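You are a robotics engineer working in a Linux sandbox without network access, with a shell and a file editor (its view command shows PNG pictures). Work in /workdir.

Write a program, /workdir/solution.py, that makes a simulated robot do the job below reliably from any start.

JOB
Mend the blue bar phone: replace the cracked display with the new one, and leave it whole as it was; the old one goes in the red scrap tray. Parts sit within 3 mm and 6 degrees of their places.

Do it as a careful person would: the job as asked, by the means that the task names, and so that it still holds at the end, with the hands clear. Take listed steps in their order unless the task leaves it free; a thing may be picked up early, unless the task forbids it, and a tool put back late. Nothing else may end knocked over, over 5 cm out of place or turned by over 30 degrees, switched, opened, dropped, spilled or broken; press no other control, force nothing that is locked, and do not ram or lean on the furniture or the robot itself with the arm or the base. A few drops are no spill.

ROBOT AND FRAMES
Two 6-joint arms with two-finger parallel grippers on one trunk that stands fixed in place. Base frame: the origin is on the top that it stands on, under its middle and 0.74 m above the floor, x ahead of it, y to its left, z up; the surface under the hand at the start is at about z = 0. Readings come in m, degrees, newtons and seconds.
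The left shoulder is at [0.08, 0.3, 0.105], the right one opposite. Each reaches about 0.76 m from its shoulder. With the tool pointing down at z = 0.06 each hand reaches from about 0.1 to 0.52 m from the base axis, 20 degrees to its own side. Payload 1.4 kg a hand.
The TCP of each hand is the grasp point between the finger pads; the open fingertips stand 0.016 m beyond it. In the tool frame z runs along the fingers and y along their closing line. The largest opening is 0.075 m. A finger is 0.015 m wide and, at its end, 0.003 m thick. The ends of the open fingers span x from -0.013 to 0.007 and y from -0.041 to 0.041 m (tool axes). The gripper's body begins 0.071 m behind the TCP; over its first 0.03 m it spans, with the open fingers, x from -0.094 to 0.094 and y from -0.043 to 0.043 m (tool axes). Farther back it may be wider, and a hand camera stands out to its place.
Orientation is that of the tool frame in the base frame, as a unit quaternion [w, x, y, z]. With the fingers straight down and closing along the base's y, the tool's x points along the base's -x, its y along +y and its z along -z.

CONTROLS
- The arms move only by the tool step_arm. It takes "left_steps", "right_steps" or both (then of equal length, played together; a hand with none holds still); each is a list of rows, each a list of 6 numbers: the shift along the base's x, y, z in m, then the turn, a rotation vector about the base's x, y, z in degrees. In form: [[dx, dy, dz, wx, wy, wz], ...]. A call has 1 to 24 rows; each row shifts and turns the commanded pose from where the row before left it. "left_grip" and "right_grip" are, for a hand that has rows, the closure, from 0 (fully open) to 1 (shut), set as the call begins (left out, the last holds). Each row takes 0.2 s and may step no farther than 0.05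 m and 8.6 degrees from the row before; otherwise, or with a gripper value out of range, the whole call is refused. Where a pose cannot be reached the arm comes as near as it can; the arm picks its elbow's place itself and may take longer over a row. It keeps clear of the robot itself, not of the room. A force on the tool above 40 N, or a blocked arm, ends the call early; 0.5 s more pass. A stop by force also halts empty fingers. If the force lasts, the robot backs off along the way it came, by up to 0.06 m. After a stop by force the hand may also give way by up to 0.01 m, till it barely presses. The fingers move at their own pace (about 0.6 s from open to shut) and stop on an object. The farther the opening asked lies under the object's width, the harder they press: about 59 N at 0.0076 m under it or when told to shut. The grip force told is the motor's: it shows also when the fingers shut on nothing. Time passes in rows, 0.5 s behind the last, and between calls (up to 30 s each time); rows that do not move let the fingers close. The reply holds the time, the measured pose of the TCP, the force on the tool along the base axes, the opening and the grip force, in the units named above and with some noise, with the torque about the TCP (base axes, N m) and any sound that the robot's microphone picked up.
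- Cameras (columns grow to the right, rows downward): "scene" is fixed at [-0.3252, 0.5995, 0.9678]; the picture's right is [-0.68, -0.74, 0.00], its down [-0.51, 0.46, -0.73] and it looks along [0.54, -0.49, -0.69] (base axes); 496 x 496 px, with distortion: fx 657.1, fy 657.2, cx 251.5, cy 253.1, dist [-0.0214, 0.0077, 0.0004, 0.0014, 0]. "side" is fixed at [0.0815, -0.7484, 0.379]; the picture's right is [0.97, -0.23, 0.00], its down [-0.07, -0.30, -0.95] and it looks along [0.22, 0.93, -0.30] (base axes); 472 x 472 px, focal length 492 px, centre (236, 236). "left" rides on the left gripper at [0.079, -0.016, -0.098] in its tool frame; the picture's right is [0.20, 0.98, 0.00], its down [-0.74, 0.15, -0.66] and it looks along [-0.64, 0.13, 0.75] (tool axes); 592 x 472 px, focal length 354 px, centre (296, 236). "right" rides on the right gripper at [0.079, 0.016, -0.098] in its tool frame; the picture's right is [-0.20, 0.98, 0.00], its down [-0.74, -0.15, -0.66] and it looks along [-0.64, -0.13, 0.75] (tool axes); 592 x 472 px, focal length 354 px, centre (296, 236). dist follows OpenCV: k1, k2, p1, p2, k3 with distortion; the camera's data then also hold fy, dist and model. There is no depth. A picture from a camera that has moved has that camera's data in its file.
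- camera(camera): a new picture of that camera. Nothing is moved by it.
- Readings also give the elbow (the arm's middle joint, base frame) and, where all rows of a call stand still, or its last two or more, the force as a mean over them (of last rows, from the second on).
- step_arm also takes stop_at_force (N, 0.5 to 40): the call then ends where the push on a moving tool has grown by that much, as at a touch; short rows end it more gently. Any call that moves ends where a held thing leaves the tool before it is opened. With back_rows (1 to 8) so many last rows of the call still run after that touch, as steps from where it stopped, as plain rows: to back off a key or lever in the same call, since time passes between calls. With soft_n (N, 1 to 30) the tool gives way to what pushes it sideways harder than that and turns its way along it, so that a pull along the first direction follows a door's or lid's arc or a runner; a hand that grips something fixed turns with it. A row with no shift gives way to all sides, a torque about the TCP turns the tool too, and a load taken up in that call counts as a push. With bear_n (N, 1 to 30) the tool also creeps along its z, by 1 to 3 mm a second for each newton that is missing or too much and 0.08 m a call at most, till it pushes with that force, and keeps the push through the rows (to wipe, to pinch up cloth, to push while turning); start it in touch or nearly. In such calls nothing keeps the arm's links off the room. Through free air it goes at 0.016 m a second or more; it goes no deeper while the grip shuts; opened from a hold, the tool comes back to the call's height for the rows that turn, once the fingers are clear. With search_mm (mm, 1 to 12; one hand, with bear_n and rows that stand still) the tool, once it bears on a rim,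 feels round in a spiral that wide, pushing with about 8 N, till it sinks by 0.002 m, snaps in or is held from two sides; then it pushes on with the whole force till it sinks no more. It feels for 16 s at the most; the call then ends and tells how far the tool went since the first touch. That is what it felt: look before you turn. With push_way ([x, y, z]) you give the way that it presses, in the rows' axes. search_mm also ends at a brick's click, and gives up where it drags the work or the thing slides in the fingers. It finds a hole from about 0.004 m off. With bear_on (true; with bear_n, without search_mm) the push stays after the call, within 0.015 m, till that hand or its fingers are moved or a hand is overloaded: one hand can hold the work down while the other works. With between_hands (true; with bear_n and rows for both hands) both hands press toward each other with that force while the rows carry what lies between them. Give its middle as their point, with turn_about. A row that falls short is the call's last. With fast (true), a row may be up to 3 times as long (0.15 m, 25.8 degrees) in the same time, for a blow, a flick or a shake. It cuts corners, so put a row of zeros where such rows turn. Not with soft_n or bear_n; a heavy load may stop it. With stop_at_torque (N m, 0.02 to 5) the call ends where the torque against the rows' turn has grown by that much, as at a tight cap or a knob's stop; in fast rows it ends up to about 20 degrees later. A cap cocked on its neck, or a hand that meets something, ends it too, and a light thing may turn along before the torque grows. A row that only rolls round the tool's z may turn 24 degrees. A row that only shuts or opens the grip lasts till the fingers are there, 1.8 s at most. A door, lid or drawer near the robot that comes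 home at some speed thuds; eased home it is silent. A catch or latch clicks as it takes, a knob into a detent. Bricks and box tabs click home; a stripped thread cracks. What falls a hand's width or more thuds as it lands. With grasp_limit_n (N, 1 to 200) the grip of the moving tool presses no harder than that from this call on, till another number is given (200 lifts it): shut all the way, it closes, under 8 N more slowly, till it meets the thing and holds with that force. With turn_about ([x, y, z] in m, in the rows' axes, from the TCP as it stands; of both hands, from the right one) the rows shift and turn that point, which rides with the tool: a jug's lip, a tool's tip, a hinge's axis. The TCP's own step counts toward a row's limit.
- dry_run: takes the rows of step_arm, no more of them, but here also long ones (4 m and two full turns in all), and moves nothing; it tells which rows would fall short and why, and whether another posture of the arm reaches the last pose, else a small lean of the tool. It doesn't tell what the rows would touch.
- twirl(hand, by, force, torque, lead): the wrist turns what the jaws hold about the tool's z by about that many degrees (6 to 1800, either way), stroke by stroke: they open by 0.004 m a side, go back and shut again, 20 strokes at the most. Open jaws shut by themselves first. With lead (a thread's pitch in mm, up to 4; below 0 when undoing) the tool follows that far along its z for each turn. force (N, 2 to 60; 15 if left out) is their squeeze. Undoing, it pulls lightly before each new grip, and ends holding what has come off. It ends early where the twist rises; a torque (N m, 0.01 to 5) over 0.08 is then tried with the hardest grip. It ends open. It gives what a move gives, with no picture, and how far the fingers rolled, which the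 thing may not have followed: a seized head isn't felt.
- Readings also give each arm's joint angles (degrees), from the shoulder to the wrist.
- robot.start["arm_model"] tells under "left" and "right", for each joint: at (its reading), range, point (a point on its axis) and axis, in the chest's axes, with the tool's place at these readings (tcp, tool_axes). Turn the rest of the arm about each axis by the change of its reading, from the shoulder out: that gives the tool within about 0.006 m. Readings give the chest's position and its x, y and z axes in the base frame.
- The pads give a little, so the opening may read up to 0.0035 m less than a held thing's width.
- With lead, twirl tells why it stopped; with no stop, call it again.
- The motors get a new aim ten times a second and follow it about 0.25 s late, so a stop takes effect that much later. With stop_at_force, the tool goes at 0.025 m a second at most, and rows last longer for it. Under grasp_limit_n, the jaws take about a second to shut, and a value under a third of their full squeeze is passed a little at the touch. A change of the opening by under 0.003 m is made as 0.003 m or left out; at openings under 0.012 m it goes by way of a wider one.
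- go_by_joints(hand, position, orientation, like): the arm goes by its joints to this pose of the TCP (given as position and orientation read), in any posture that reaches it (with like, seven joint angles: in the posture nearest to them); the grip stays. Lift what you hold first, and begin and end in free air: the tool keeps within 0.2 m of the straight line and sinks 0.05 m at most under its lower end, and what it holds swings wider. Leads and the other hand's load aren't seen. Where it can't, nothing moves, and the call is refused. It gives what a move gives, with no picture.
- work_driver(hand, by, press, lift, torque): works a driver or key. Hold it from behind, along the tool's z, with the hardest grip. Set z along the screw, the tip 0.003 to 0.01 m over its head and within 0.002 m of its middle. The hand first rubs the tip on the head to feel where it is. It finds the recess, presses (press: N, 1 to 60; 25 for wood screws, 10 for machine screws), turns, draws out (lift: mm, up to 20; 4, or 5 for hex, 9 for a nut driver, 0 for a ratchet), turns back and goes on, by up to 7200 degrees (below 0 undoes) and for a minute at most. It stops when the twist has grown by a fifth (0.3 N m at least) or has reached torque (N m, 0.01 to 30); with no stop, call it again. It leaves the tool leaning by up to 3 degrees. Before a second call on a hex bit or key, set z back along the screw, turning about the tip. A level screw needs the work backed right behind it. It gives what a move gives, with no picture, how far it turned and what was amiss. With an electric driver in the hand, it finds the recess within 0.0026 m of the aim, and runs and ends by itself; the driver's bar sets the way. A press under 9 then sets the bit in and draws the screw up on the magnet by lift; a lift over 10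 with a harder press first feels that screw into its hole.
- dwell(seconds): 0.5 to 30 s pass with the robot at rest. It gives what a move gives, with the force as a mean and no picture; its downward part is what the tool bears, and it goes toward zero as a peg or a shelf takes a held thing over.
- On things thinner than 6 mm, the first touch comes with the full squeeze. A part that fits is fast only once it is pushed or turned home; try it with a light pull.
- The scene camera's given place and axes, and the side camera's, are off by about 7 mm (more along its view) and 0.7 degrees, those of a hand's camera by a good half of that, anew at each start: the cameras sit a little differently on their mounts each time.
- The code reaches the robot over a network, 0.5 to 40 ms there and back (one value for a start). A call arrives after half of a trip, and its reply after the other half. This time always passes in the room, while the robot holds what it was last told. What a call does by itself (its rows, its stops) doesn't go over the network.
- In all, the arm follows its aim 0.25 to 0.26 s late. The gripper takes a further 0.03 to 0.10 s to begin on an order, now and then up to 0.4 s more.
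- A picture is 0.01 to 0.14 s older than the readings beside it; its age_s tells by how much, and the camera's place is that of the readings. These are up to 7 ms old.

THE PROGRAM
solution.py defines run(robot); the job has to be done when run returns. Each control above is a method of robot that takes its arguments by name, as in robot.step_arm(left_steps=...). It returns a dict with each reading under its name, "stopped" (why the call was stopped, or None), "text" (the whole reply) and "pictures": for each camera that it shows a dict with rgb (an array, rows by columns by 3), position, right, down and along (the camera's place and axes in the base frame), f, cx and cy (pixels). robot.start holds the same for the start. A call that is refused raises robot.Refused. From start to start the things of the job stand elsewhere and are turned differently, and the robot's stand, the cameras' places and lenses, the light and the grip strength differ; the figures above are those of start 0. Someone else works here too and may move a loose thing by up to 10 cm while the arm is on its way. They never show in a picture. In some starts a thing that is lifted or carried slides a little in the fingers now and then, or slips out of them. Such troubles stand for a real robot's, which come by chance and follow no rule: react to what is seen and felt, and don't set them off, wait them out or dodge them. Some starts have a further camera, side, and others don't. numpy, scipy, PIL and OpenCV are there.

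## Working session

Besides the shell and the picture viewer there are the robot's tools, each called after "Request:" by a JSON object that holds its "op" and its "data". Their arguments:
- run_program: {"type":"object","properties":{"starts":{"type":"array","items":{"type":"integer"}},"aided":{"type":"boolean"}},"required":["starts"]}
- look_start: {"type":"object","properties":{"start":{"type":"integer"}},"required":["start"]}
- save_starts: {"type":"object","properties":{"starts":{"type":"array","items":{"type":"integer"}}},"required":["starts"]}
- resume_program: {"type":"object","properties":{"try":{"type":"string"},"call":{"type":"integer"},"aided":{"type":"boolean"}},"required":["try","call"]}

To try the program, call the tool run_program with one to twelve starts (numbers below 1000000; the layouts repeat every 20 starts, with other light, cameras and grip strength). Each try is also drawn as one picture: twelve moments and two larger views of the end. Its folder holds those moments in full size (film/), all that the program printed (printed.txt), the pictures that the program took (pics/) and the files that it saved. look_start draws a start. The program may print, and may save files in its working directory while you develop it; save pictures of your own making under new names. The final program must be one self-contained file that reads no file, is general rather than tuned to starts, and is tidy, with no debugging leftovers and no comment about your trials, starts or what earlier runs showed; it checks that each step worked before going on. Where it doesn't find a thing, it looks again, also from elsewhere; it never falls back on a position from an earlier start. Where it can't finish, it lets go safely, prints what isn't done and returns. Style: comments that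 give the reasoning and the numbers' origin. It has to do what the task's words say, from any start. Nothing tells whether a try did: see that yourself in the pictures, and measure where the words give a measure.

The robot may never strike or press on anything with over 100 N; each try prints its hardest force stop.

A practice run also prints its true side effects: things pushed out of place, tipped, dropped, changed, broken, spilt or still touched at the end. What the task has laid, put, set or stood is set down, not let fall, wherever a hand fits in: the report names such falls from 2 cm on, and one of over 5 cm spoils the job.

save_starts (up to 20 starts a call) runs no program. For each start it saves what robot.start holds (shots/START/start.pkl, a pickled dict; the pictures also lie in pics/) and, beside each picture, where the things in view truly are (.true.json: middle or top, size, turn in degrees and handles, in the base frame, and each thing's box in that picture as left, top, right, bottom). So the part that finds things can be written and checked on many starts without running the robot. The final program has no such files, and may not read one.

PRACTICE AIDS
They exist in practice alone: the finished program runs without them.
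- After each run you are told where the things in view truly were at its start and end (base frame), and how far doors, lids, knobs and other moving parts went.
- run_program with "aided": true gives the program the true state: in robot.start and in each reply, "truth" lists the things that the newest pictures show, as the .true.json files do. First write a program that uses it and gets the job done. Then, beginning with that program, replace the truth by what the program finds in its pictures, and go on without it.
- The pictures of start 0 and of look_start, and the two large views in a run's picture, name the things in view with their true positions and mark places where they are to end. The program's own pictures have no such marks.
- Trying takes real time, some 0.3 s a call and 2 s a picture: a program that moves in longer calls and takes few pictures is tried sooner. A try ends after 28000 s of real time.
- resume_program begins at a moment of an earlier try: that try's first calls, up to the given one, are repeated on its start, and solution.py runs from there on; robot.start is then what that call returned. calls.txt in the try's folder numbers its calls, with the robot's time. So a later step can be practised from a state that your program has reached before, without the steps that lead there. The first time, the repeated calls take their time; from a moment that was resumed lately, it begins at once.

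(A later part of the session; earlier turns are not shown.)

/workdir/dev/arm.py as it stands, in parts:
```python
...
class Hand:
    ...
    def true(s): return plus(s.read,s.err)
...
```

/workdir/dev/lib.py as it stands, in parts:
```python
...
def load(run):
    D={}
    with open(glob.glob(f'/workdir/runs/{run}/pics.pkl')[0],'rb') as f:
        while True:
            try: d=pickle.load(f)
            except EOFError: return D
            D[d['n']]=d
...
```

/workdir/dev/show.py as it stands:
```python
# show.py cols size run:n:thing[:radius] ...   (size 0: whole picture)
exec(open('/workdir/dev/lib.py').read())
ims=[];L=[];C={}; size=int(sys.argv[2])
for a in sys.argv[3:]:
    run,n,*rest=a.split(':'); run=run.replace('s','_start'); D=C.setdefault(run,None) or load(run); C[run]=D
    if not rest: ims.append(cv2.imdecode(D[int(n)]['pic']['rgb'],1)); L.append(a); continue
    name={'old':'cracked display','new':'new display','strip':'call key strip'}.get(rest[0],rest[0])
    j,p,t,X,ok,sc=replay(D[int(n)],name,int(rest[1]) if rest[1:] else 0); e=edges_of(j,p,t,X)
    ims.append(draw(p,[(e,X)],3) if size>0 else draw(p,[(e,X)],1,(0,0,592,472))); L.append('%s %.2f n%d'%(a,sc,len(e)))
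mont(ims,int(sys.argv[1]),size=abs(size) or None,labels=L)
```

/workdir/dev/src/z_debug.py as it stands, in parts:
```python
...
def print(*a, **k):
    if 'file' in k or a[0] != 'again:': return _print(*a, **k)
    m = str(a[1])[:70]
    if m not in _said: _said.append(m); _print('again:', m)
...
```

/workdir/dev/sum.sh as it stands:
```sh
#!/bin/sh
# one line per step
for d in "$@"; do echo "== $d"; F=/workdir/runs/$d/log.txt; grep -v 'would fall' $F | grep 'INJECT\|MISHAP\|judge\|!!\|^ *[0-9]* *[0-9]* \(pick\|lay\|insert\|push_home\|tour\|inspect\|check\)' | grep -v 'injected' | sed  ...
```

View /workdir/runs/043_start56/film.png

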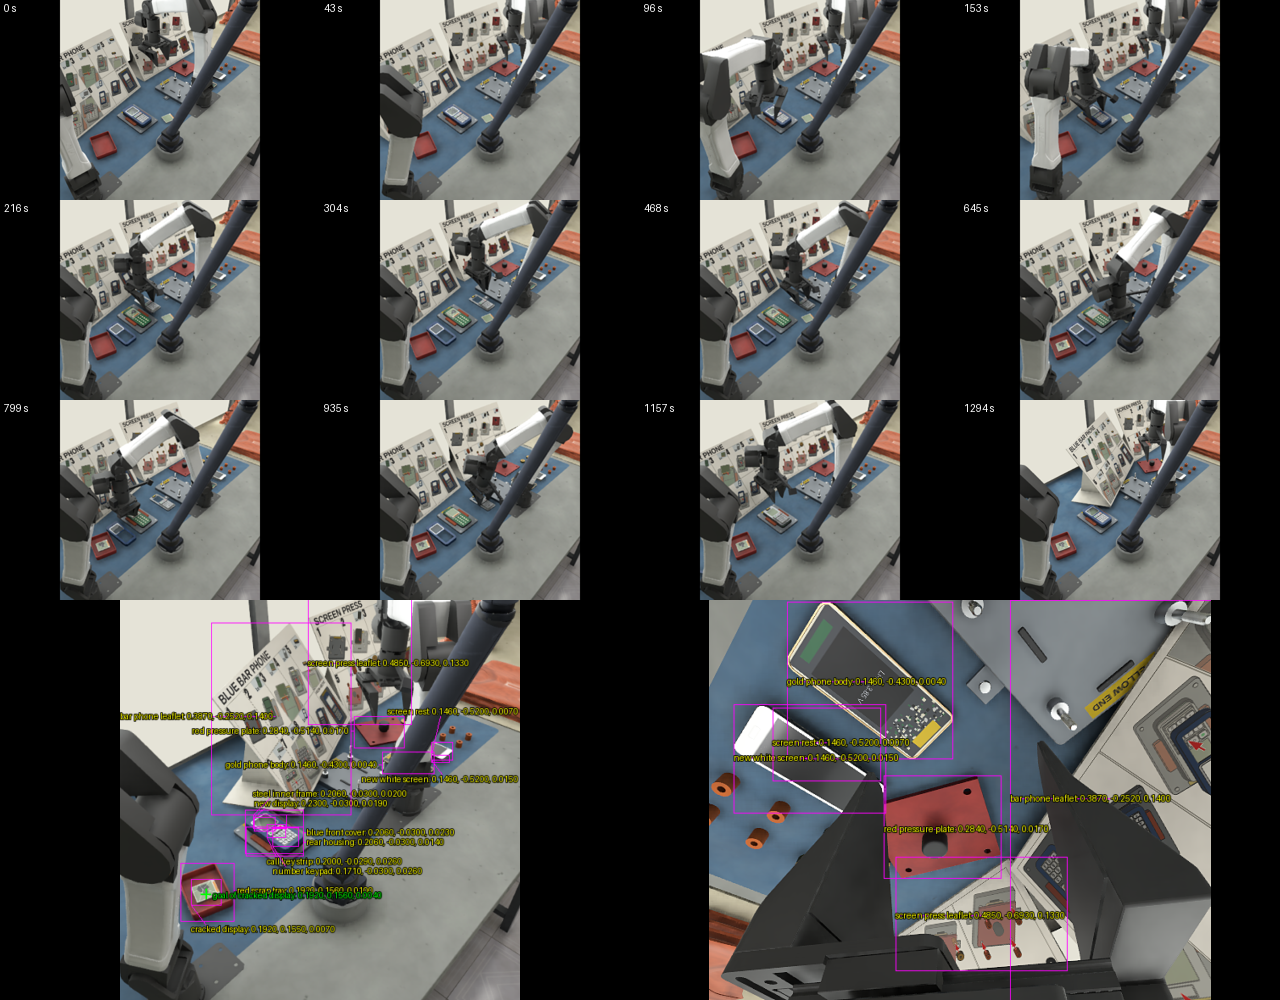

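```bash
cd /workdir/runs; grep -v 'reaches\|would.fall\|nudge\|relax\|settle\|see.phone\|.lift' 043_start56/log.txt | awk '/#148/{p=1} p' | grep -v 'see.*earp\|see.*keyp' | head -70 | cut -c1-200
```

```text
 796  1094    #148 see cover ok 0.91/0.39/25 (214 -8 19.3 y-5 t20.8) derr [0.0 0.0 -0.0 0.0 -0.0 0.0] true(213 -8 7 y-3 t20)
 796  1094    #148 see cover ok 0.91/0.41/25 (214 -8 19.2 y-5 t20.9) derr [0.0 0.0 -0.0 0.0 -0.0 -0.0] true(213 -8 7 y-3 t20)
 796  1094    steer [2.7 0.1 0.9 0.3 0.2 0.1]
 797  1099    grip [0.0 15.0] -> 55.8 at (213 -1 37.6 y-5 t20.4)
 798  1100    grip [0.0 45.0] -> 55.5 at (213 -1 37.6 y-5 t20.4)
 800  1101    #149 see cover ok 0.88/0.38/25 in hand [2.9 -0.1 -19.6 -0.7 -0.3 0.0]
 801  1101    plan left grasp(-3 -0 19.6 y-0 t0.8) -> table (217 353 0.0 y24 t0.0) spare 7
 801  1101 lay  left cover table (217 353 0.0 y24 t0.0)
 801  1101    skim [34 34 29 26 25 24 28 41 42 42 39 41 41 39 37 35 34 33 32 31 31 30 30 29 29 28 28 22 19 19 18 18 18 17 17 16 16 16 16 16]
 803  1112    route strayed 1.1 [0.3 -1.1 -0.1 0.3 -0.3 -0.5]
 804  1112    #150 see cover ok 0.96/0.00/1 in hand [2.9 0.0 -19.5 -0.1 -0.4 -0.1]
 812  1118    touch_down lag 4.9 f [1.3 0.5 6.3] miss [0.1 0.0 -3.1 0.0 -0.0 -0.1]
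 814  1121    grip [64.5] -> 64.5 at (212 351 16.1 y24 t0.4)
 817  1124    #151 see cover ok 0.98/0.00/1 (215 352 0.0 y24 t0.0) derr [-0.3 0.2 3.6 0.1 0.3 -0.0] true(214 349 0 y25 t0)
 817  1124 check  keypad
 818  1124 park  left
 819  1126    route strayed 3.5 [-2.8 -1.0 -1.8 0.3 0.2 -0.1]
 822  1139    route strayed 1.6 [-0.1 -0.9 -1.3 -0.1 0.1 -0.4]
 823  1139    misfit keypad [0.54 0.00] [0.48 0.26 0.00 0.00 0.00 -0.15] TRUE rel [1.0 0.0 0.0] tilt 0 z [0.023, 0.029]
 823  1139    confirm #152 keypad True score 0.96
 823  1139    judge keypad frame TRUE rel [1.0 0.0 0.0] tilt 0 z [0.023, 0.029]
 823  1139 check  call key strip
 825  1141    route strayed 2.5 [-0.4 -0.8 2.3 0.1 -0.6 -0.2]
 826  1141    misfit call ke [0.95 0.00] [-0.33 0.89 0.00 0.00 0.00 -0.48] TRUE rel [0.0 1.0 0.0] tilt 0 z [0.023, 0.029]
 826  1141    confirm #153 call key strip False score 1.00
 826  1141    #153 see call ke ok 1.00/0.00/1 (200 -27 22.8 y-2 t0.4) derr [0.0 0.0 0.0 0.0 -0.0 -0.0] true(200 -29 23 y0 t0)
 826  1141    #153 see call ke ok 1.00/0.00/1 (200 -27 23.1 y-2 t0.6) derr [0.0 0.0 0.0 0.0 -0.0 -0.0] true(200 -29 23 y0 t0)
 826  1141    misfit call ke [0.70 0.29] [-0.50 0.56 0.29 0.00 0.00 -0.53] TRUE rel [0.0 1.0 0.0] tilt 0 z [0.023, 0.029]
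 826  1141    judge call key strip frame TRUE rel [0.0 1.0 0.0] tilt 0 z [0.023, 0.029]
 826  1141 check  earpiece
 828  1146    route strayed 3.5 [0.2 0.1 3.5 0.4 -0.4 -0.2]
 829  1146    misfit earpiec [2.29 0.00] [-0.01 2.28 0.00 0.00 0.00 -0.17] TRUE rel [-0.1 2.0 0.0] tilt 3 z [0.023, 0.028]
 829  1146    confirm #154 earpiece False score 0.97
 829  1146    misfit earpiec [2.54 0.31] [-0.10 2.51 0.31 0.00 0.00 -0.34] TRUE rel [-0.1 2.0 0.0] tilt 3 z [0.023, 0.028]
 829  1146    judge earpiece table TRUE rel [-0.1 2.0 0.0] tilt 3 z [0.023, 0.028]
 830  1146 push_home  right earpiece (-3 0 19.1 y0 t10.0)
 831  1155    route strayed 3.3 [-2.6 -2.0 -0.4 -0.1 -0.0 0.5]
 832  1157    grip [41.3] -> 40.9 at (227 -55 95.5 y-1 t9.9)
 835  1163    grip [37.3] -> 36.9 at (254 -30 52.7 y-1 t10.2)
 853  1180    steer [0.6 0.4 0.3 0.2 0.0 0.1]
 854  1185    grip [0.0 15.0] -> 19.2 at (255 -29 41.1 y-2 t9.9)
 855  1187    grip [28.2] -> 28.2 at (255 -29 41.1 y-2 t9.8)
 858  1190 check  earpiece
 861  1197    route strayed 3.4 [-0.6 -0.6 3.3 0.2 -0.2 0.3]
 862  1199    grip [75.0] -> 75.0 at (252 5 71.2 y100 t0.2)
 863  1199    misfit earpiec [0.50 0.00] [-0.22 -0.46 0.00 0.00 0.00 0.59] TRUE rel [-0.1 0.0 1.0] tilt 0 z [0.023, 0.027]
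 863  1199    confirm #161 earpiece True score 1.00
 863  1199    judge earpiece frame TRUE rel [-0.1 0.0 1.0] tilt 0 z [0.023, 0.027]
 865  1199    plan left grasp(3 0 21.1 y0 t10.0) -> phone (207 -28 16.1 y-2 t0.0) spare 7
 865  1199 pick  left cover (3 0 21.1 y0 t10.0)
 865  1199 park  right
 868  1214    route strayed 1.5 [1.0 -0.9 0.6 -0.3 -0.3 0.3]
 869  1216    route strayed 3.8 [-3.7 0.7 0.3 0.3 -0.0 -0.2]
 870  1218    grip [70.1] -> 70.4 at (223 358 75.6 y24 t9.8)
 871  1218    #162 see cover ok 0.99/0.00/1 (214 352 0.0 y24 t0.0) derr [0.1 0.2 -0.8 0.1 0.1 -0.0] true(214 349 0 y25 t0)
 873  1221    grip [66.1] -> 66.3 at (213 353 39.7 y24 t10.1)
 874  1221    #163 see cover ok 0.95/0.45/22 (215 352 0.0 y24 t0.0) derr [0.9 -0.3 -0.0 -0.2 -0.5 0.0] true(214 349 0 y25 t0)
 880  1226    #164 see cover ok 0.88/0.38/19 (215 352 0.0 y24 t0.0) derr [-0.0 -0.7 -0.0 -0.1 -0.2 -0.2] true(214 349 0 y25 t0)
 885  1230    #165 see cover ok 0.90/0.50/22 (215 352 0.0 y24 t0.0) derr [-0.3 -0.1 -0.0 -0.0 0.2 -0.0] true(214 349 0 y25 t0)
 890  1233    #166 see cover ok 0.88/0.50/22 (215 352 0.0 y24 t0.0) derr [0.1 -0.1 -0.2 -0.1 -0.1 0.0] true(214 349 0 y25 t0)
 890  1233    steer [0.7 0.9 0.3 0.1 0.2 0.3]
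 891  1236    grip [0.0 15.0] -> 55.8 at (216 354 21.2 y24 t9.6)
 892  1238    grip [0.0 45.0] -> 55.5 at (216 353 21.2 y24 t9.6)
 894  1239    #167 see cover ok 0.88/0.18/19 in hand [1.6 -0.0 -20.9 0.0 -9.7 -0.0]
 895  1239    plan left grasp(2 0 20.8 y0 t9.7) -> phone (207 -28 16.1 y-2 t0.0) spare 7
 895  1239 insert  left cover
 895  1239    skim [6 7 7 7 8 8 8 8 9 22 29 29 29 30 30 30 30 30 31 31 31 31 31 32 32 33 33 33 34 34 29 42 45 45 45 46 46 46]
 897  1249    route strayed 4.8 [1.0 1.6 4.4 -0.1 -0.7 0.2]
 898  1249    #168 see cover ok 0.82/0.49/25 in hand [1.3 0.0 -20.5 -0.2 -9.1 -0.2]
 900  1252    #169 see cover ok 0.82/0.46/22 in hand [1.4 -0.0 -20.5 -0.4 -9.1 -0.2]
```

```bash
cd /workdir/dev; python3 - <<'E'
import json,glob
for s in range(20):
    T={}
    for f in glob.glob(f'/workdir/shots/{s}/**/*.true.json',recursive=True):
        d=json.load(open(f)); d=d if isinstance(d,list) else d.get('things',d)
        for t in d: T[t['name']]=t
    if s==0: print(T['bar phone leaflet'],T.get('screen press leaflet'))
    g=lambda n:[round(x*1e3) for x in T[n]['centre'][:2]]+[T[n]['yaw']] if n in T else None
    p=g('rear housing'); l=g('bar phone leaflet')
    print(s,'phone',p[:2],'leaf',l,'rel',l and [l[0]-p[0],l[1]-p[1]],'other',g('screen press leaflet'),'tray',g('red scrap tray'),'new',g('new display'))
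E
python3 show.py 3 0 043s56:150 043s56:167 043s56:168
```

```text
{'name': 'bar phone leaflet', 'centre': [0.617, 0.025, 0.133], 'size': [0.42, 0.193, 0.265], 'yaw': -89.0, 'tilt': 0, 'foot_top_z': [0.0, 0.265], 'box': [0, 223, 190, 472]} {'name': 'screen press leaflet', 'centre': [0.619, -0.545, 0.133], 'size': [0.42, 0.193, 0.265], 'yaw': -90.0, 'tilt': 0, 'foot_top_z': [0.0, 0.265]}
0 phone [356, -130] leaf [617, 25, -89.0] rel [261, 155] other [619, -545, -90.0] tray [218, 88, -115.0] new [388, 10, 46.0]
1 phone [356, -80] leaf [619, -19, -91.0] rel [263, 61] other [619, -495, -90.0] tray [235, 214, -122.0] new [304, 87, 87.0]
2 phone [306, -130] leaf [561, 95, -92.0] rel [255, 225] other [569, -545, -90.0] tray [221, 41, 144.0] new [460, -168, -133.0]
3 phone [356, -80] leaf [581, 95, -89.0] rel [225, 175] other [619, -495, -90.0] tray [231, 332, -65.0] new [350, -199, 95.0]
4 phone [306, -130] leaf [442, 130, -93.0] rel [136, 260] other [569, -545, -90.0] tray [266, 245, -73.0] new [200, -56, -127.0]
5 phone [256, -80] leaf [483, -25, -97.0] rel [227, 55] other [519, -495, -90.0] tray [263, 144, -118.0] new [81, 61, 125.0]
6 phone [206, -30] leaf [454, 7, -89.0] rel [248, 37] other [469, -445, -90.0] tray [248, 131, 148.0] new [253, -119, -154.0]
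7 phone [256, 120] leaf [495, 365, -88.0] rel [239, 245] other [519, -295, -90.0] tray [77, 494, -85.0] new [257, 337, -13.0]
8 phone [356, -130] leaf [565, -38, -98.0] rel [209, 92] other [619, -545, -90.0] tray [294, 152, 103.0] new [119, -40, 45.0]
9 phone [256, -130] leaf [520, 15, -90.0] rel [264, 145] other [519, -545, -90.0] tray [244, 258, -72.0] new [339, -29, 176.0]
10 phone [256, -80] leaf [478, 158, -100.0] rel [222, 238] other [519, -495, -90.0] tray [273, 243, -92.0] new [232, 112, 120.0]
11 phone [356, -130] leaf [588, 37, -88.0] rel [232, 167] other [619, -545, -90.0] tray [317, 128, -76.0] new [429, 86, -145.0]
12 phone [356, -80] leaf [566, 181, -93.0] rel [210, 261] other [619, -495, -90.0] tray [271, 56, 148.0] new [127, -15, -168.0]
13 phone [306, -130] leaf [526, -99, -94.0] rel [220, 31] other [569, -545, -90.0] tray [163, 239, -87.0] new [303, -39, -69.0]
14 phone [356, -80] leaf [579, 85, -99.0] rel [223, 165] other [619, -495, -90.0] tray [283, 151, 66.0] new [392, 96, -177.0]
15 phone [356, -80] leaf [555, 161, -88.0] rel [199, 241] other [619, -495, -90.0] tray [249, 31, -95.0] new [509, -154, 74.0]
16 phone [206, -30] leaf [415, 32, -81.0] rel [209, 62] other [469, -445, -90.0] tray [192, 153, 160.0] new [111, -118, -17.0]
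17 phone [356, 220] leaf [542, 478, -90.0] rel [186, 258] other [619, -195, -90.0] tray [185, 592, -71.0] new [209, 382, -102.0]
18 phone [206, -130] leaf [411, -84, -95.0] rel [205, 46] other [469, -545, -90.0] tray [138, 172, -56.0] new [188, -2, 120.0]
19 phone [256, -80] leaf [474, 185, -92.0] rel [218, 265] other [519, -495, -90.0] tray [276, 221, -93.0] new [263, 101, 112.0]
```

View /workdir/start0/pics/000_side.png

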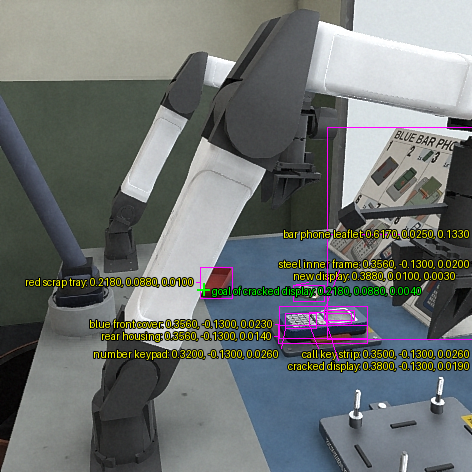

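View /workdir/runs/043_start56/film/11.png

```text
The path /workdir/runs/043_start56/film/11.png does not exist. Please provide a valid path.
```

```bash
cd /workdir/dev; ./sum.sh 043_start61 | cut -c1-100 | head -50; grep 'see earp\|steer\|grip .0.0 15' ../runs/043_start61/log.txt | cut -c1-140 | awk '{if(NR<45)print}'
```

```text
== 043_start61
82 pick right frame (-8 0 18.3 y0 t0.0)
96 !! None ['heard: pop']
98 lay right frame table (292 -178 0.0 y1 t0.0)
99 INJECT drop at row 11 of 24
101 inspect frame (291 -99 0.0 y7 t0.5) 140.0 3.0
107 pick right frame (-8 0 18.3 y0 t0.0)
125 lay right frame table (292 -181 0.0 y7 t0.0)
139 check keypad
144 judge keypad frame [-0.2 -0.2 -0.0] tilt 0 z006
144 check strip
147 judge strip frame [0.0 0.6 -0.0] tilt 0 z006
147 check earpiece
150 judge earpiece frame [-39.3 -21.5 156.0] tilt 0 z006
155 judge earpiece frame [-39.3 -21.5 156.0] tilt 0 z006
159 judge earpiece frame [-39.3 -21.5 156.0] tilt 0 z006
162 judge earpiece frame [-39.3 -21.5 156.0] tilt 0 z006
162 MISHAP the earpiece is not where it was
162 inspect earpiece (341 -178 6.5 y6 t0.0) 140.0 3.0
168 inspect earpiece (291 -99 0.0 y7 t0.5) 140.0 3.0
184 pick right earpiece (0 0 18.5 y-90 t0.0)
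188 MISHAP the earpiece is not where it was
188 inspect earpiece (321 -43 11.3 y-176 t0.0) 140.0 3.0
206 inspect earpiece (291 -99 0.0 y7 t0.5) 140.0 3.0
224 tour
261 inspect earpiece (315 -144 9.5 y-8 t0.5) 45.0 2.0
269 inspect earpiece (421 -336 6.7 y-3 t0.1) 45.0 2.0
279 pick right earpiece (-0 -0 18.5 y90 t0.0)
293 MISHAP the earpiece is not where it was
293 inspect earpiece (429 -372 0.0 y-0 t0.0) 140.0 3.0
300 pick right earpiece (-0 0 18.5 y0 t0.0)
333 MISHAP the fingers cannot get round the earpiece
335 pick right earpiece (-0 -0 18.5 y90 t0.0)
342 MISHAP the earpiece is not where it was
342 inspect earpiece (441 -330 0.0 y1 t0.0) 140.0 3.0
350 pick right earpiece (-0 -0 18.5 y90 t0.0)
382 MISHAP the fingers missed the earpiece
382 inspect frame (290 -184 0.0 y6 t0.0) 130.0 2.0
390 inspect earpiece (435 -378 0.0 y-1 t0.0) 140.0 3.0
401 pick right earpiece (0 0 18.0 y-90 t0.0)
407 MISHAP the earpiece is not where it was
407 inspect earpiece (449 -340 0.0 y2 t0.0) 140.0 3.0
414 pick right earpiece (-0 0 18.0 y0 t0.0)
435 MISHAP the earpiece is not where it was
435 inspect earpiece (431 -342 0.0 y-1 t0.0) 140.0 3.0
441 pick right earpiece (0 0 18.0 y-90 t0.0)
448 MISHAP the earpiece is not where it was
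448 inspect earpiece (439 -347 0.0 y-3 t0.0) 140.0 3.0
455 pick right earpiece (-0 0 18.0 y0 t0.0)
478 MISHAP the earpiece is not where it was
  62   128    steer [0.1 0.4 0.3 0.0 0.3 0.0]
  63   132    grip [0.0 15.0] -> 55.8 at (354 -80 36.2 y1 t0.3)
  93   163    steer [0.4 0.4 0.5 0.0 0.0 0.0]
  94   166    grip [0.0 15.0] -> 50.7 at (347 -80 33.9 y1 t0.2)
 120   206    steer [0.9 0.9 0.1 0.5 0.0 0.1]
 121   209    grip [0.0 15.0] -> 50.7 at (277 -97 29.3 y8 t11.3)
 150   242    #38 see earpiec NO 0.36/0.00/13 (340 -178 6.5 y6 t0.0) derr [0.0 0.0 0.0 0.0 0.0 0.0] true(309 -201 6 y162 t0)
 155   259    #39 see earpiec NO 0.36/0.00/13 (342 -181 6.5 y7 t0.0) derr [0.0 0.0 0.0 0.0 0.0 0.0] true(309 -201 6 y162 t0)
 159   268    #40 see earpiec NO 0.37/0.28/13 (340 -177 6.5 y7 t0.0) derr [0.0 0.0 0.0 0.0 0.0 0.0] true(309 -201 6 y162 t0)
 162   274    #41 see earpiec NO 0.29/0.00/13 (341 -178 6.5 y6 t0.0) derr [0.0 0.0 0.0 0.0 0.0 0.0] true(309 -201 6 y162 t0)
 165   281    #42 see earpiec NO 0.59/0.55/24 (341 -178 6.5 y6 t0.0) derr [0.0 0.0 0.0 0.0 0.0 0.0] true(309 -201 6 y162 t0)
 168   287    #43 see earpiec NO 0.58/0.50/39 (341 -178 6.5 y6 t0.0) derr [0.0 0.0 0.0 0.0 0.0 0.0] true(309 -201 6 y162 t0)
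 174   306    #44 see earpiec ok 0.72/0.72/41 (331 -42 13.0 y-88 t0.2) derr [0.0 -0.0 0.0 -0.0 -0.0 0.0] true(309 -201 6 y162 t0)
 174   306    #44 see earpiec ok 0.72/0.37/25 (330 -42 13.6 y-88 t0.3) derr [-0.0 -0.0 -0.0 -0.0 0.0 0.0] true(309 -201 6 y162 t0)
 182   332    #45 see earpiec ok 0.68/0.64/27 (311 -41 21.0 y-177 t0.0) derr [0.0 -0.0 -0.0 -0.0 -0.0 -0.0] true(309 -201 6 y162 t0)
 182   332    #45 see earpiec ok 0.65/0.59/22 (321 -43 11.0 y-176 t0.1) derr [-0.0 -0.0 -0.0 -0.0 0.0 -0.0] true(309 -201 6 y162 t0)
 188   345    #46 see earpiec NO 0.54/0.49/53 (321 -43 11.3 y-176 t0.0) derr [0.0 0.0 0.0 0.0 0.0 0.0] true(309 -201 6 y162 t0)
 195   370    #47 see earpiec ok 0.89/0.69/53 (404 -81 21.0 y180 t0.9) derr [-0.1 0.1 -0.2 0.0 0.1 0.0] true(309 -201 6 y162 t0)
 195   370    #47 see earpiec ok 0.89/0.62/25 (403 -81 22.1 y179 t1.4) derr [-0.0 0.0 -0.0 0.0 0.0 0.0] true(309 -201 6 y162 t0)
 202   396    #48 see earpiec NO 0.39/0.39/27 (403 -81 22.1 y179 t0.0) derr [0.0 0.0 0.0 0.0 0.0 0.0] true(309 -201 6 y162 t0)
 206   403    #49 see earpiec NO 0.62/0.57/52 (403 -81 22.1 y179 t0.0) derr [0.0 0.0 0.0 0.0 0.0 0.0] true(309 -201 6 y162 t0)
 212   423    #50 see earpiec NO 0.56/0.54/41 (291 -99 0.0 y7 t0.5) derr [0.0 0.0 0.0 0.0 0.0 0.0] true(309 -201 6 y162 t0)
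 220   449    #51 see earpiec NO 0.62/0.40/34 (291 -99 0.0 y7 t0.5) derr [0.0 0.0 0.0 0.0 0.0 0.0] true(309 -201 6 y162 t0)
 224   456    #52 see earpiec ok 0.73/0.66/34 (415 -100 13.0 y-4 t1.4) derr [0.0 -0.0 0.0 -0.0 -0.0 0.0] true(309 -201 6 y162 t0)
 224   456    #52 see earpiec NO 0.62/0.34/22 (411 -101 16.6 y-4 t0.0) derr [0.0 0.0 0.0 0.0 0.0 0.0] true(309 -201 6 y162 t0)
 264   536    #68 see earpiec ok 0.79/0.74/47 (342 -137 21.0 y-90 t0.5) derr [-0.0 0.0 0.0 0.0 0.0 0.0] true(309 -201 6 y162 t0)
 264   536    #68 see earpiec ok 0.79/0.36/25 (351 -123 9.3 y-88 t0.2) derr [0.0 0.0 0.0 0.0 -0.0 -0.0] true(309 -201 6 y162 t0)
 269   553    #69 see earpiec NO 0.39/0.38/44 (351 -123 9.6 y-88 t0.0) derr [0.0 0.0 0.0 0.0 0.0 0.0] true(309 -201 6 y162 t0)
 274   567    #70 see earpiec ok 0.86/0.84/53 (445 -321 6.7 y-1 t0.0) derr [-0.8 0.1 -0.7 -0.0 0.5 -0.0] true(309 -201 6 y162 t0)
 274   567    #70 see earpiec ok 0.84/0.79/25 (447 -321 0.0 y0 t0.0) derr [-0.6 -0.3 -1.1 -0.2 0.6 0.0] true(309 -201 6 y162 t0)
 277   573    #71 see earpiec ok 0.91/0.91/53 (447 -332 -5.0 y-0 t0.2) derr [-0.8 -0.1 -1.1 0.2 0.6 -0.1] true(309 -201 6 y162 t0)
 277   573    #71 see earpiec ok 0.93/0.91/25 (440 -331 0.0 y0 t0.0) derr [-0.8 -0.1 -3.2 -0.2 -0.3 -0.2] true(309 -201 6 y162 t0)
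 283   587    #72 see earpiec ok 0.78/0.76/28 (430 -335 0.0 y1 t0.0) derr [-1.7 -1.6 -5.7 -1.0 1.2 -0.1] true(309 -201 6 y162 t0)
 286   590    #73 see earpiec ok 0.69/0.65/25 (429 -372 0.0 y-0 t0.0) derr [0.1 -0.4 -10.7 -0.5 0.5 -0.6] true(309 -201 6 y162 t0)
 293   597    #74 see earpiec NO 0.64/0.63/25 (429 -372 0.0 y-0 t0.0) derr [0.0 0.0 0.0 0.0 0.0 0.0] true(309 -201 6 y162 t0)
 298   608    #75 see earpiec ok 0.77/0.75/29 (413 -348 0.0 y2 t0.0) derr [0.2 0.0 -3.6 0.0 -0.4 -0.0] true(309 -201 6 y162 t0)
 303   614    #76 see earpiec ok 0.69/0.66/28 (416 -349 0.0 y0 t0.0) derr [1.6 0.4 1.5 0.1 -0.8 0.0] true(309 -201 6 y162 t0)
 306   617    #77 see earpiec ok 0.69/0.60/25 (418 -349 0.0 y1 t0.0) derr [1.0 -0.7 3.4 -0.3 -0.9 -0.1] true(309 -201 6 y162 t0)
 314   624    #78 see earpiec ok 0.68/0.64/25 (426 -353 0.0 y1 t0.0) derr [2.0 0.2 8.8 -0.3 -2.0 0.0] true(309 -201 6 y162 t0)
 322   630    #79 see earpiec ok 0.77/0.71/25 (428 -352 0.0 y1 t0.0) derr [2.2 0.2 0.7 0.2 -1.4 -0.1] true(309 -201 6 y162 t0)
 327   633    #80 see earpiec ok 0.82/0.80/25 (430 -358 0.0 y2 t0.0) derr [0.9 0.4 2.0 0.3 -0.3 -0.1] true(309 -201 6 y162 t0)
 333   637    #81 see earpiec ok 0.69/0.63/25 (431 -353 0.0 y1 t0.0) derr [-1.0 0.6 3.4 0.2 0.6 0.1] true(309 -201 6 y162 t0)
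 333   637    steer [1.5 3.4 6.1 0.6 0.5 1.3]
 339   650    #82 see earpiec ok 0.68/0.66/28 (441 -330 0.0 y1 t0.0) derr [0.3 -2.5 -3.4 -1.5 -0.1 -0.0] true(309 -201 6 y162 t0)
```

```bash
cd /workdir/dev; wc -l src/*.py; cat src/a_geom.py src/b_models.py
```

```text
  124 src/a_geom.py
  136 src/b_models.py
  141 src/c_vision.py
  208 src/d_arm.py
  460 src/e_bench.py
  476 src/f_job.py
  157 src/z_debug.py
 1702 total
"""Replace the cracked display of the blue bar phone.

The phone is a stack: rear housing (fast in its holder), display, steel frame (which carries the keys and the
earpiece) and front cover. So cover and frame are laid on the table, the cracked display goes into the scrap
tray, the new one into its seat, and frame and cover are pressed back on until they snap.

The arms are soft and their readings are off by millimetres and degrees, while the parts fit to half a millimetre.
So every grasp and every fit is steered by the hand's own camera: edge models of the things are fitted to its
pictures, which tells where they are relative to the fingers and to each other.

Lengths are in mm, angles in degrees, forces in N. A pose is a 4 x 4 matrix, in the base frame unless said otherwise.
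"""
import functools
import itertools
from collections import namedtuple
from dataclasses import dataclass

import cv2
import numpy as np
from numpy.linalg import inv, norm
from scipy import fft
from scipy.optimize import linprog
from scipy.spatial.transform import Rotation


class Mishap(Exception):
    """A step went wrong, but may be tried again."""


class Failure(Exception):
    """The job cannot be finished."""


# ---------------------------------------------------------------- geometry

def pose(x=0., y=0., z=0., yaw=0., pitch=0.):
    T = np.eye(4)
    T[:3, :3] = Rotation.from_euler('yz', [pitch, yaw], degrees=True).as_matrix()
    T[:3, 3] = x, y, z
    return T


def plus(T, step):
    """T shifted by step[:3] and turned about its own origin by the rotation vector step[3:]."""
    X = T.copy()
    X[:3, 3] += step[:3]
    X[:3, :3] = cv2.Rodrigues(np.radians(step[3:]))[0] @ T[:3, :3]
    return X


def minus(A, B):
    """The step that takes B to A."""
    return np.r_[A[:3, 3] - B[:3, 3], Rotation.from_matrix(A[:3, :3] @ B[:3, :3].T).as_rotvec(degrees=True)]


def twist(step):
    return plus(np.eye(4), step)


def offset(A, B):
    """The step that takes B to A, along the axes of B."""
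    return minus(inv(B) @ A, np.eye(4))


def at_height(T, z):
    return pose(z=z - T[2, 3]) @ T


def levelled(T):
    return pose(*T[:3, 3], bearing(T[:3, 0]))


def apply(T, points):
    return np.asarray(points, float) @ T[:3, :3].T + T[:3, 3]


def unit(v):
    return v / (norm(v, axis=-1, keepdims=True) + 1e-12)


def wrap(angle):
    return (angle + 180) % 360 - 180


def bearing(v):
    return np.degrees(np.arctan2(v[1], v[0]))


def apart(A, B):
    """Distance of two poses as seen from above."""
    return norm(A[:2, 3] - B[:2, 3])


def grid(middle, cells, cell):
    """A level square of points round middle."""
    steps = (np.arange(cells) - cells // 2) * cell
    return middle + np.dstack([*np.meshgrid(steps, steps, indexing='ij'), np.zeros((cells, cells))])


def outside(box, points):
    """Signed distance from a rounded box (middle x, middle y, length, width, corner radius), seen from above."""
    x, y, length, width, radius = box
    d = abs(points[..., :2] - [x, y]) - [length / 2 - radius, width / 2 - radius]
    return norm(np.maximum(d, 0), axis=-1) + np.minimum(d.max(-1), 0) - radius


def outside_solid(solid, points):
    """The same for a solid (box, bottom, top, holes...)."""
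    return np.max([outside(solid[0], points)] + [-outside(hole, points) for hole in solid[3:]], axis=0)


def outline(box, spacing):
    """Points round a rounded box, and the outward normal at each."""
    x, y, length, width, radius = box
    a, b = length / 2 - radius, width / 2 - radius
    middles = lambda n: (np.arange(n) + .5) / max(n, 1)
    long, short = (2 * middles(round(2 * half / spacing)) - 1 for half in (a, b))
    arc = middles(max(1, round(np.pi / 2 * radius / spacing))) * np.pi / 2
    half = ([(a, b * t, 1, 0) for t in short] + [(a, b, np.cos(t), np.sin(t)) for t in arc]
            + [(a * t, b, 0, 1) for t in long] + [(-a, b, -np.sin(t), np.cos(t)) for t in arc])
    both = np.r_[half, np.negative(half)]
    return both[:, :2] + radius * both[:, 2:] + [x, y], both[:, 2:]


# ---------------------------------------------------------------- what the things look like

# How the inside of an outline differs from what lies round it, as weights on red, green and blue. Shiny things
# and edges against an unknown ground may differ either way.
ANY, LIGHT, DARK = (0, 0, 0), (.33, .34, .33), (-.33, -.34, -.33)
RED, BLUE, GREEN, TINTED = (1, 0, -1), (-1, 0, 1), (-.5, 1, -.5), (-.5, 0, -.5)
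# The foot of a wall shows only on the side that faces the camera, that of a low wall only if it does so well; a top
# edge in one colour shows only on the far side. These are the limits for the cosine of the wall to the line of sight.
ALL, NEAR, NEAR_TALL, FAR = 0, .15, .001, -.02

# How far a thing may be from where it is thought to be: standard deviations along and about its own axes.
FIXED = np.zeros(6)
LEVEL = np.array([12, 12, 0, 0, 0, 10])     # it lies flat
ASKEW = np.array([10, 10, 8, 8, 8, 10])     # it may lie on something
HELD = np.array([2, 2, 2, 3, 3, 3])


class Model:
    """Edges (box, height, contrast, side) to look for, and solids (box, bottom, top, holes...) that hide things.

    Where edges alone could mislead, there are also patches (points, test of their colours) and a tint (test of each
    pixel) to search by. The origin lies under the middle of the thing, x points to the phone's display end.
    """

    def __init__(self, top, edges, solids, patches=(), tint=None, spacing=1.6):
        rows = []
        for box, z, contrast, side in edges:
            rows += [(*p, z, *n, 0, *contrast, side) for p, n in zip(*outline(box, spacing))]
        self.points, self.normals, self.contrast, side = np.split(np.array(rows, float), [3, 6, 9], axis=1)
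        self.tangents, self.side = np.cross([0, 0, 1], self.normals), side[:, 0]
        self.top, self.solids, self.box, self.patches, self.tint = top, solids, solids[0][0], patches, tint
        self.small = self.box[2] < 40
        self.face = np.c_[self.points, self.tangents][abs(self.points[:, 2] - top) < 2.5]   # alike from every side

    def leeway(self, freedom):
        """The part of a freedom that a picture can decide. Of a small thing it tells the distance too poorly, and
        tilt and turn only roughly: in the hand the fingers settle those better."""
        long, wide = np.minimum(np.divide(self.box[2:4], 35), 1) ** 2
        turning = (.01, .01, .1) if freedom is HELD else (wide, long, 1)
        return freedom * [1, 1, .01, *turning] if self.small else freedom

    def hides(self, points, eye):
        """Which points lie behind this thing, or within a millimetre of its silhouette, as seen from eye."""
        hidden = np.zeros(len(points), bool)
        for box, bottom, top, *holes in self.solids:
            rise = np.maximum(np.linspace(bottom, top, 4)[:, None] - points[:, 2], 0)
            crossings = points + (eye - points) * (rise / (eye[2] - points[:, 2]))[..., None]
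            margin = np.clip(rise - 1, -.2, 1)
            through = [(outside(hole, crossings) < -margin).all(0) for hole in holes]
            hidden |= ((outside(box, crossings) < margin) & (rise > .3)).any(0) & ~np.any(through, axis=0)
        return hidden


def disc(x, y, diameter):
    return x, y, diameter, diameter, diameter / 2


def ring(box, z):
    return np.insert(outline(box, 4)[0], 2, z, axis=1)


def patch(box, z, spacing):
    """Rows of points that fill a box."""
    points = grid(np.array([*box[:2], z]), int(max(box[2:4]) / spacing) | 1, spacing).reshape(-1, 3)
    return points[outside(box, points) < 0]


def is_red(rgb):
    """The tray's red is 1.5 to 2.4 times its green and blue; on the grey and blue bench that ratio is 1 at most."""
    return rgb[..., 0] > 1.25 * rgb[..., 1:].max(-1)


def is_green(rgb):
    return rgb[..., 1] > 1.1 * rgb[..., ::2].max(-1)


def is_yellow(rgb):
    return rgb[..., :2].min(-1) > 1.3 * rgb[..., 2]


def roughness(rgb):
    """The share of abrupt changes along rows of points: over 0.38 on cracked glass, under 0.14 on whole glass."""
    return np.mean(abs(np.diff(np.log(rgb[:, 1].clip(0) + 10), 2)) > .12)


# All sizes were measured by triangulation, from hand-camera pictures of the parts taken from many sides.
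PLATE, HOUSING = (0, 0, 149, 99.65, 5.9), (0, 0, 126, 55.7, 10.1)
RAILS = [(0, y, 59.9, 11.1, 2.7) for y in (-34.8, 34.8)]
RIM_OUT, RIM_IN = (24, 0, 47.4, 43.75, 1), (24, 0, 44.9, 41, .5)      # the low white rim round the display's seat
HOLDER = Model(
    8.5,
    [(PLATE, 7.6, ANY, ALL), (HOUSING, 8.8, DARK, NEAR), ((0, 0, 122.8, 52.6, 8.6), 16.3, GREEN, ALL),
     (RIM_OUT, 17.6, LIGHT, FAR), (RIM_IN, 17.6, DARK, NEAR)]
    + [(disc(x, y, 5.9), 9.2, LIGHT, ALL) for x in (-66.2, 66.2) for y in (-42.2, 42.2)]
    + [(rail, z, RED, side) for rail in RAILS for z, side in ((13.2, FAR), (8.6, NEAR))]
    + [(disc(-50.2 + 10.41 * i, y, 6.1), 16.2, LIGHT, ALL) for i in range(5) for y in (-13.6, 0, 13.6)],
    [(PLATE, 0, 7.6), (HOUSING, 8, 16.2)] + [(rail, 8, 13.2) for rail in RAILS])

PANEL = (0, 0, 43.9, 39.6, .5)
GLASS, STRIP = (2.3, 0, 35.9, 36.1, .5), (-19.35, 0, 3.5, 27.1, .5)   # the orange strip marks the keypad end
WHOLE, CRACKED = (Model(5.3, [(PANEL, 5.3, LIGHT, ALL), (GLASS, 5.3, TINTED, ALL), (STRIP, 5.3, RED, ALL)],
                        [(PANEL, 0, 5.3)], [(patch((2.3, 0, 30, 30, 0), 5.3, 2), test)])
                  for test in (lambda rgb: roughness(rgb) < .3, lambda rgb: roughness(rgb) > .17))

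STEEL, WINDOW = (0, 0, 118.6, 51.35, 6.3), (25.6, 0, 35.5, 35.7, 1)
FRAME = Model(6.35, [(STEEL, 6.35, ANY, ALL), (STEEL, 0, ANY, NEAR), (WINDOW, 6.35, ANY, NEAR)],
              [(STEEL, 0, 6.35, WINDOW)],
              # The bare housing has much the same outline, but it is green.
              [(ring((0, 0, 114, 47, 4), 6.35), lambda rgb: is_green(rgb).mean() < .4)])

MAT = (0, 0, 37.7, 41.8, 2)
KEYPAD = Model(6.4, [((-12.48 + 9.03 * i, y, 7.68, 11.71, 2.55), 6.4, LIGHT, FAR)
                     for i in range(4) for y in (-13.08, 0, 13.08)] + [(MAT, .5, ANY, NEAR)],
               [(MAT, 0, 4.4), ((1, 0, 35, 38, 2), 4.4, 6.4)])
BAND = (0, 0, 14.7, 41.8, 2)
CALL_KEYS = Model(6.4, [((-1, y, 10.6, 10.7, 2.55), 6.4, LIGHT, FAR) for y in (-13.57, 13.57)]
                  + [((-1, 0, 11.7, 13.65, 2.55), 6.4, LIGHT, FAR), (disc(-.6, -13.6, 4.46), 6.4, RED, ALL),
                     (disc(-.6, 13.6, 4.46), 6.4, GREEN, ALL), (BAND, 4.5, ANY, FAR), (BAND, .5, ANY, NEAR)],
                  [(BAND, 0, 4.4), ((-1, 0, 12, 38, 2), 4.4, 6.4)])
BLOCK = (0, 0, 8.1, 19.8, 2)
EARPIECE = Model(4.5, [(BLOCK, .5, DARK, NEAR), ((0, 0, 5.2, 15.5, 2.1), 4.5, RED, ALL)], [(BLOCK, 0, 3.3)],
                 [(patch((0, 0, 3, 13, 0), 4.5, 1), lambda rgb: is_yellow(rgb).mean() > .5)], is_yellow, 1)

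SHELL, KEY_WINDOW, LENS = (0, 0, 126, 56.1, 10.7), (-26.9, 0, 53.7, 39.3, 3), (25.96, 0, 37.9, 38, 3.3)
COVER = Model(12.4, [(SHELL, 12.4, ANY, FAR), (SHELL, 0, BLUE, NEAR), ((25.96, 0, 44.5, 44.6, 5.5), 12.7, RED, ALL),
                     (LENS, 12.7, DARK, ALL), (KEY_WINDOW, 12.4, RED, NEAR)], [(SHELL, 0, 12.4, KEY_WINDOW, LENS)])

BIN, BIN_WALL, BIN_IN = (0, 0, 100, 75, 6), (0, 0, 98, 73, 5), (0, 0, 95, 70, 3.5)
TRAY = Model(20, [(BIN, 19.5, RED, FAR), (BIN, 0, RED, NEAR_TALL)],
             [(BIN_WALL, 0, 20, BIN_IN), (BIN_WALL, 0, 4)],
             [(patch((0, 0, 85, 60, 0), 4, 5), lambda rgb: is_red(rgb).mean() > .6),
              # The other job's pressure plate is as red, but larger.
              (ring((0, 0, 116, 91, 14), 0), lambda rgb: is_red(rgb).mean() < .2)],
             is_red)
```

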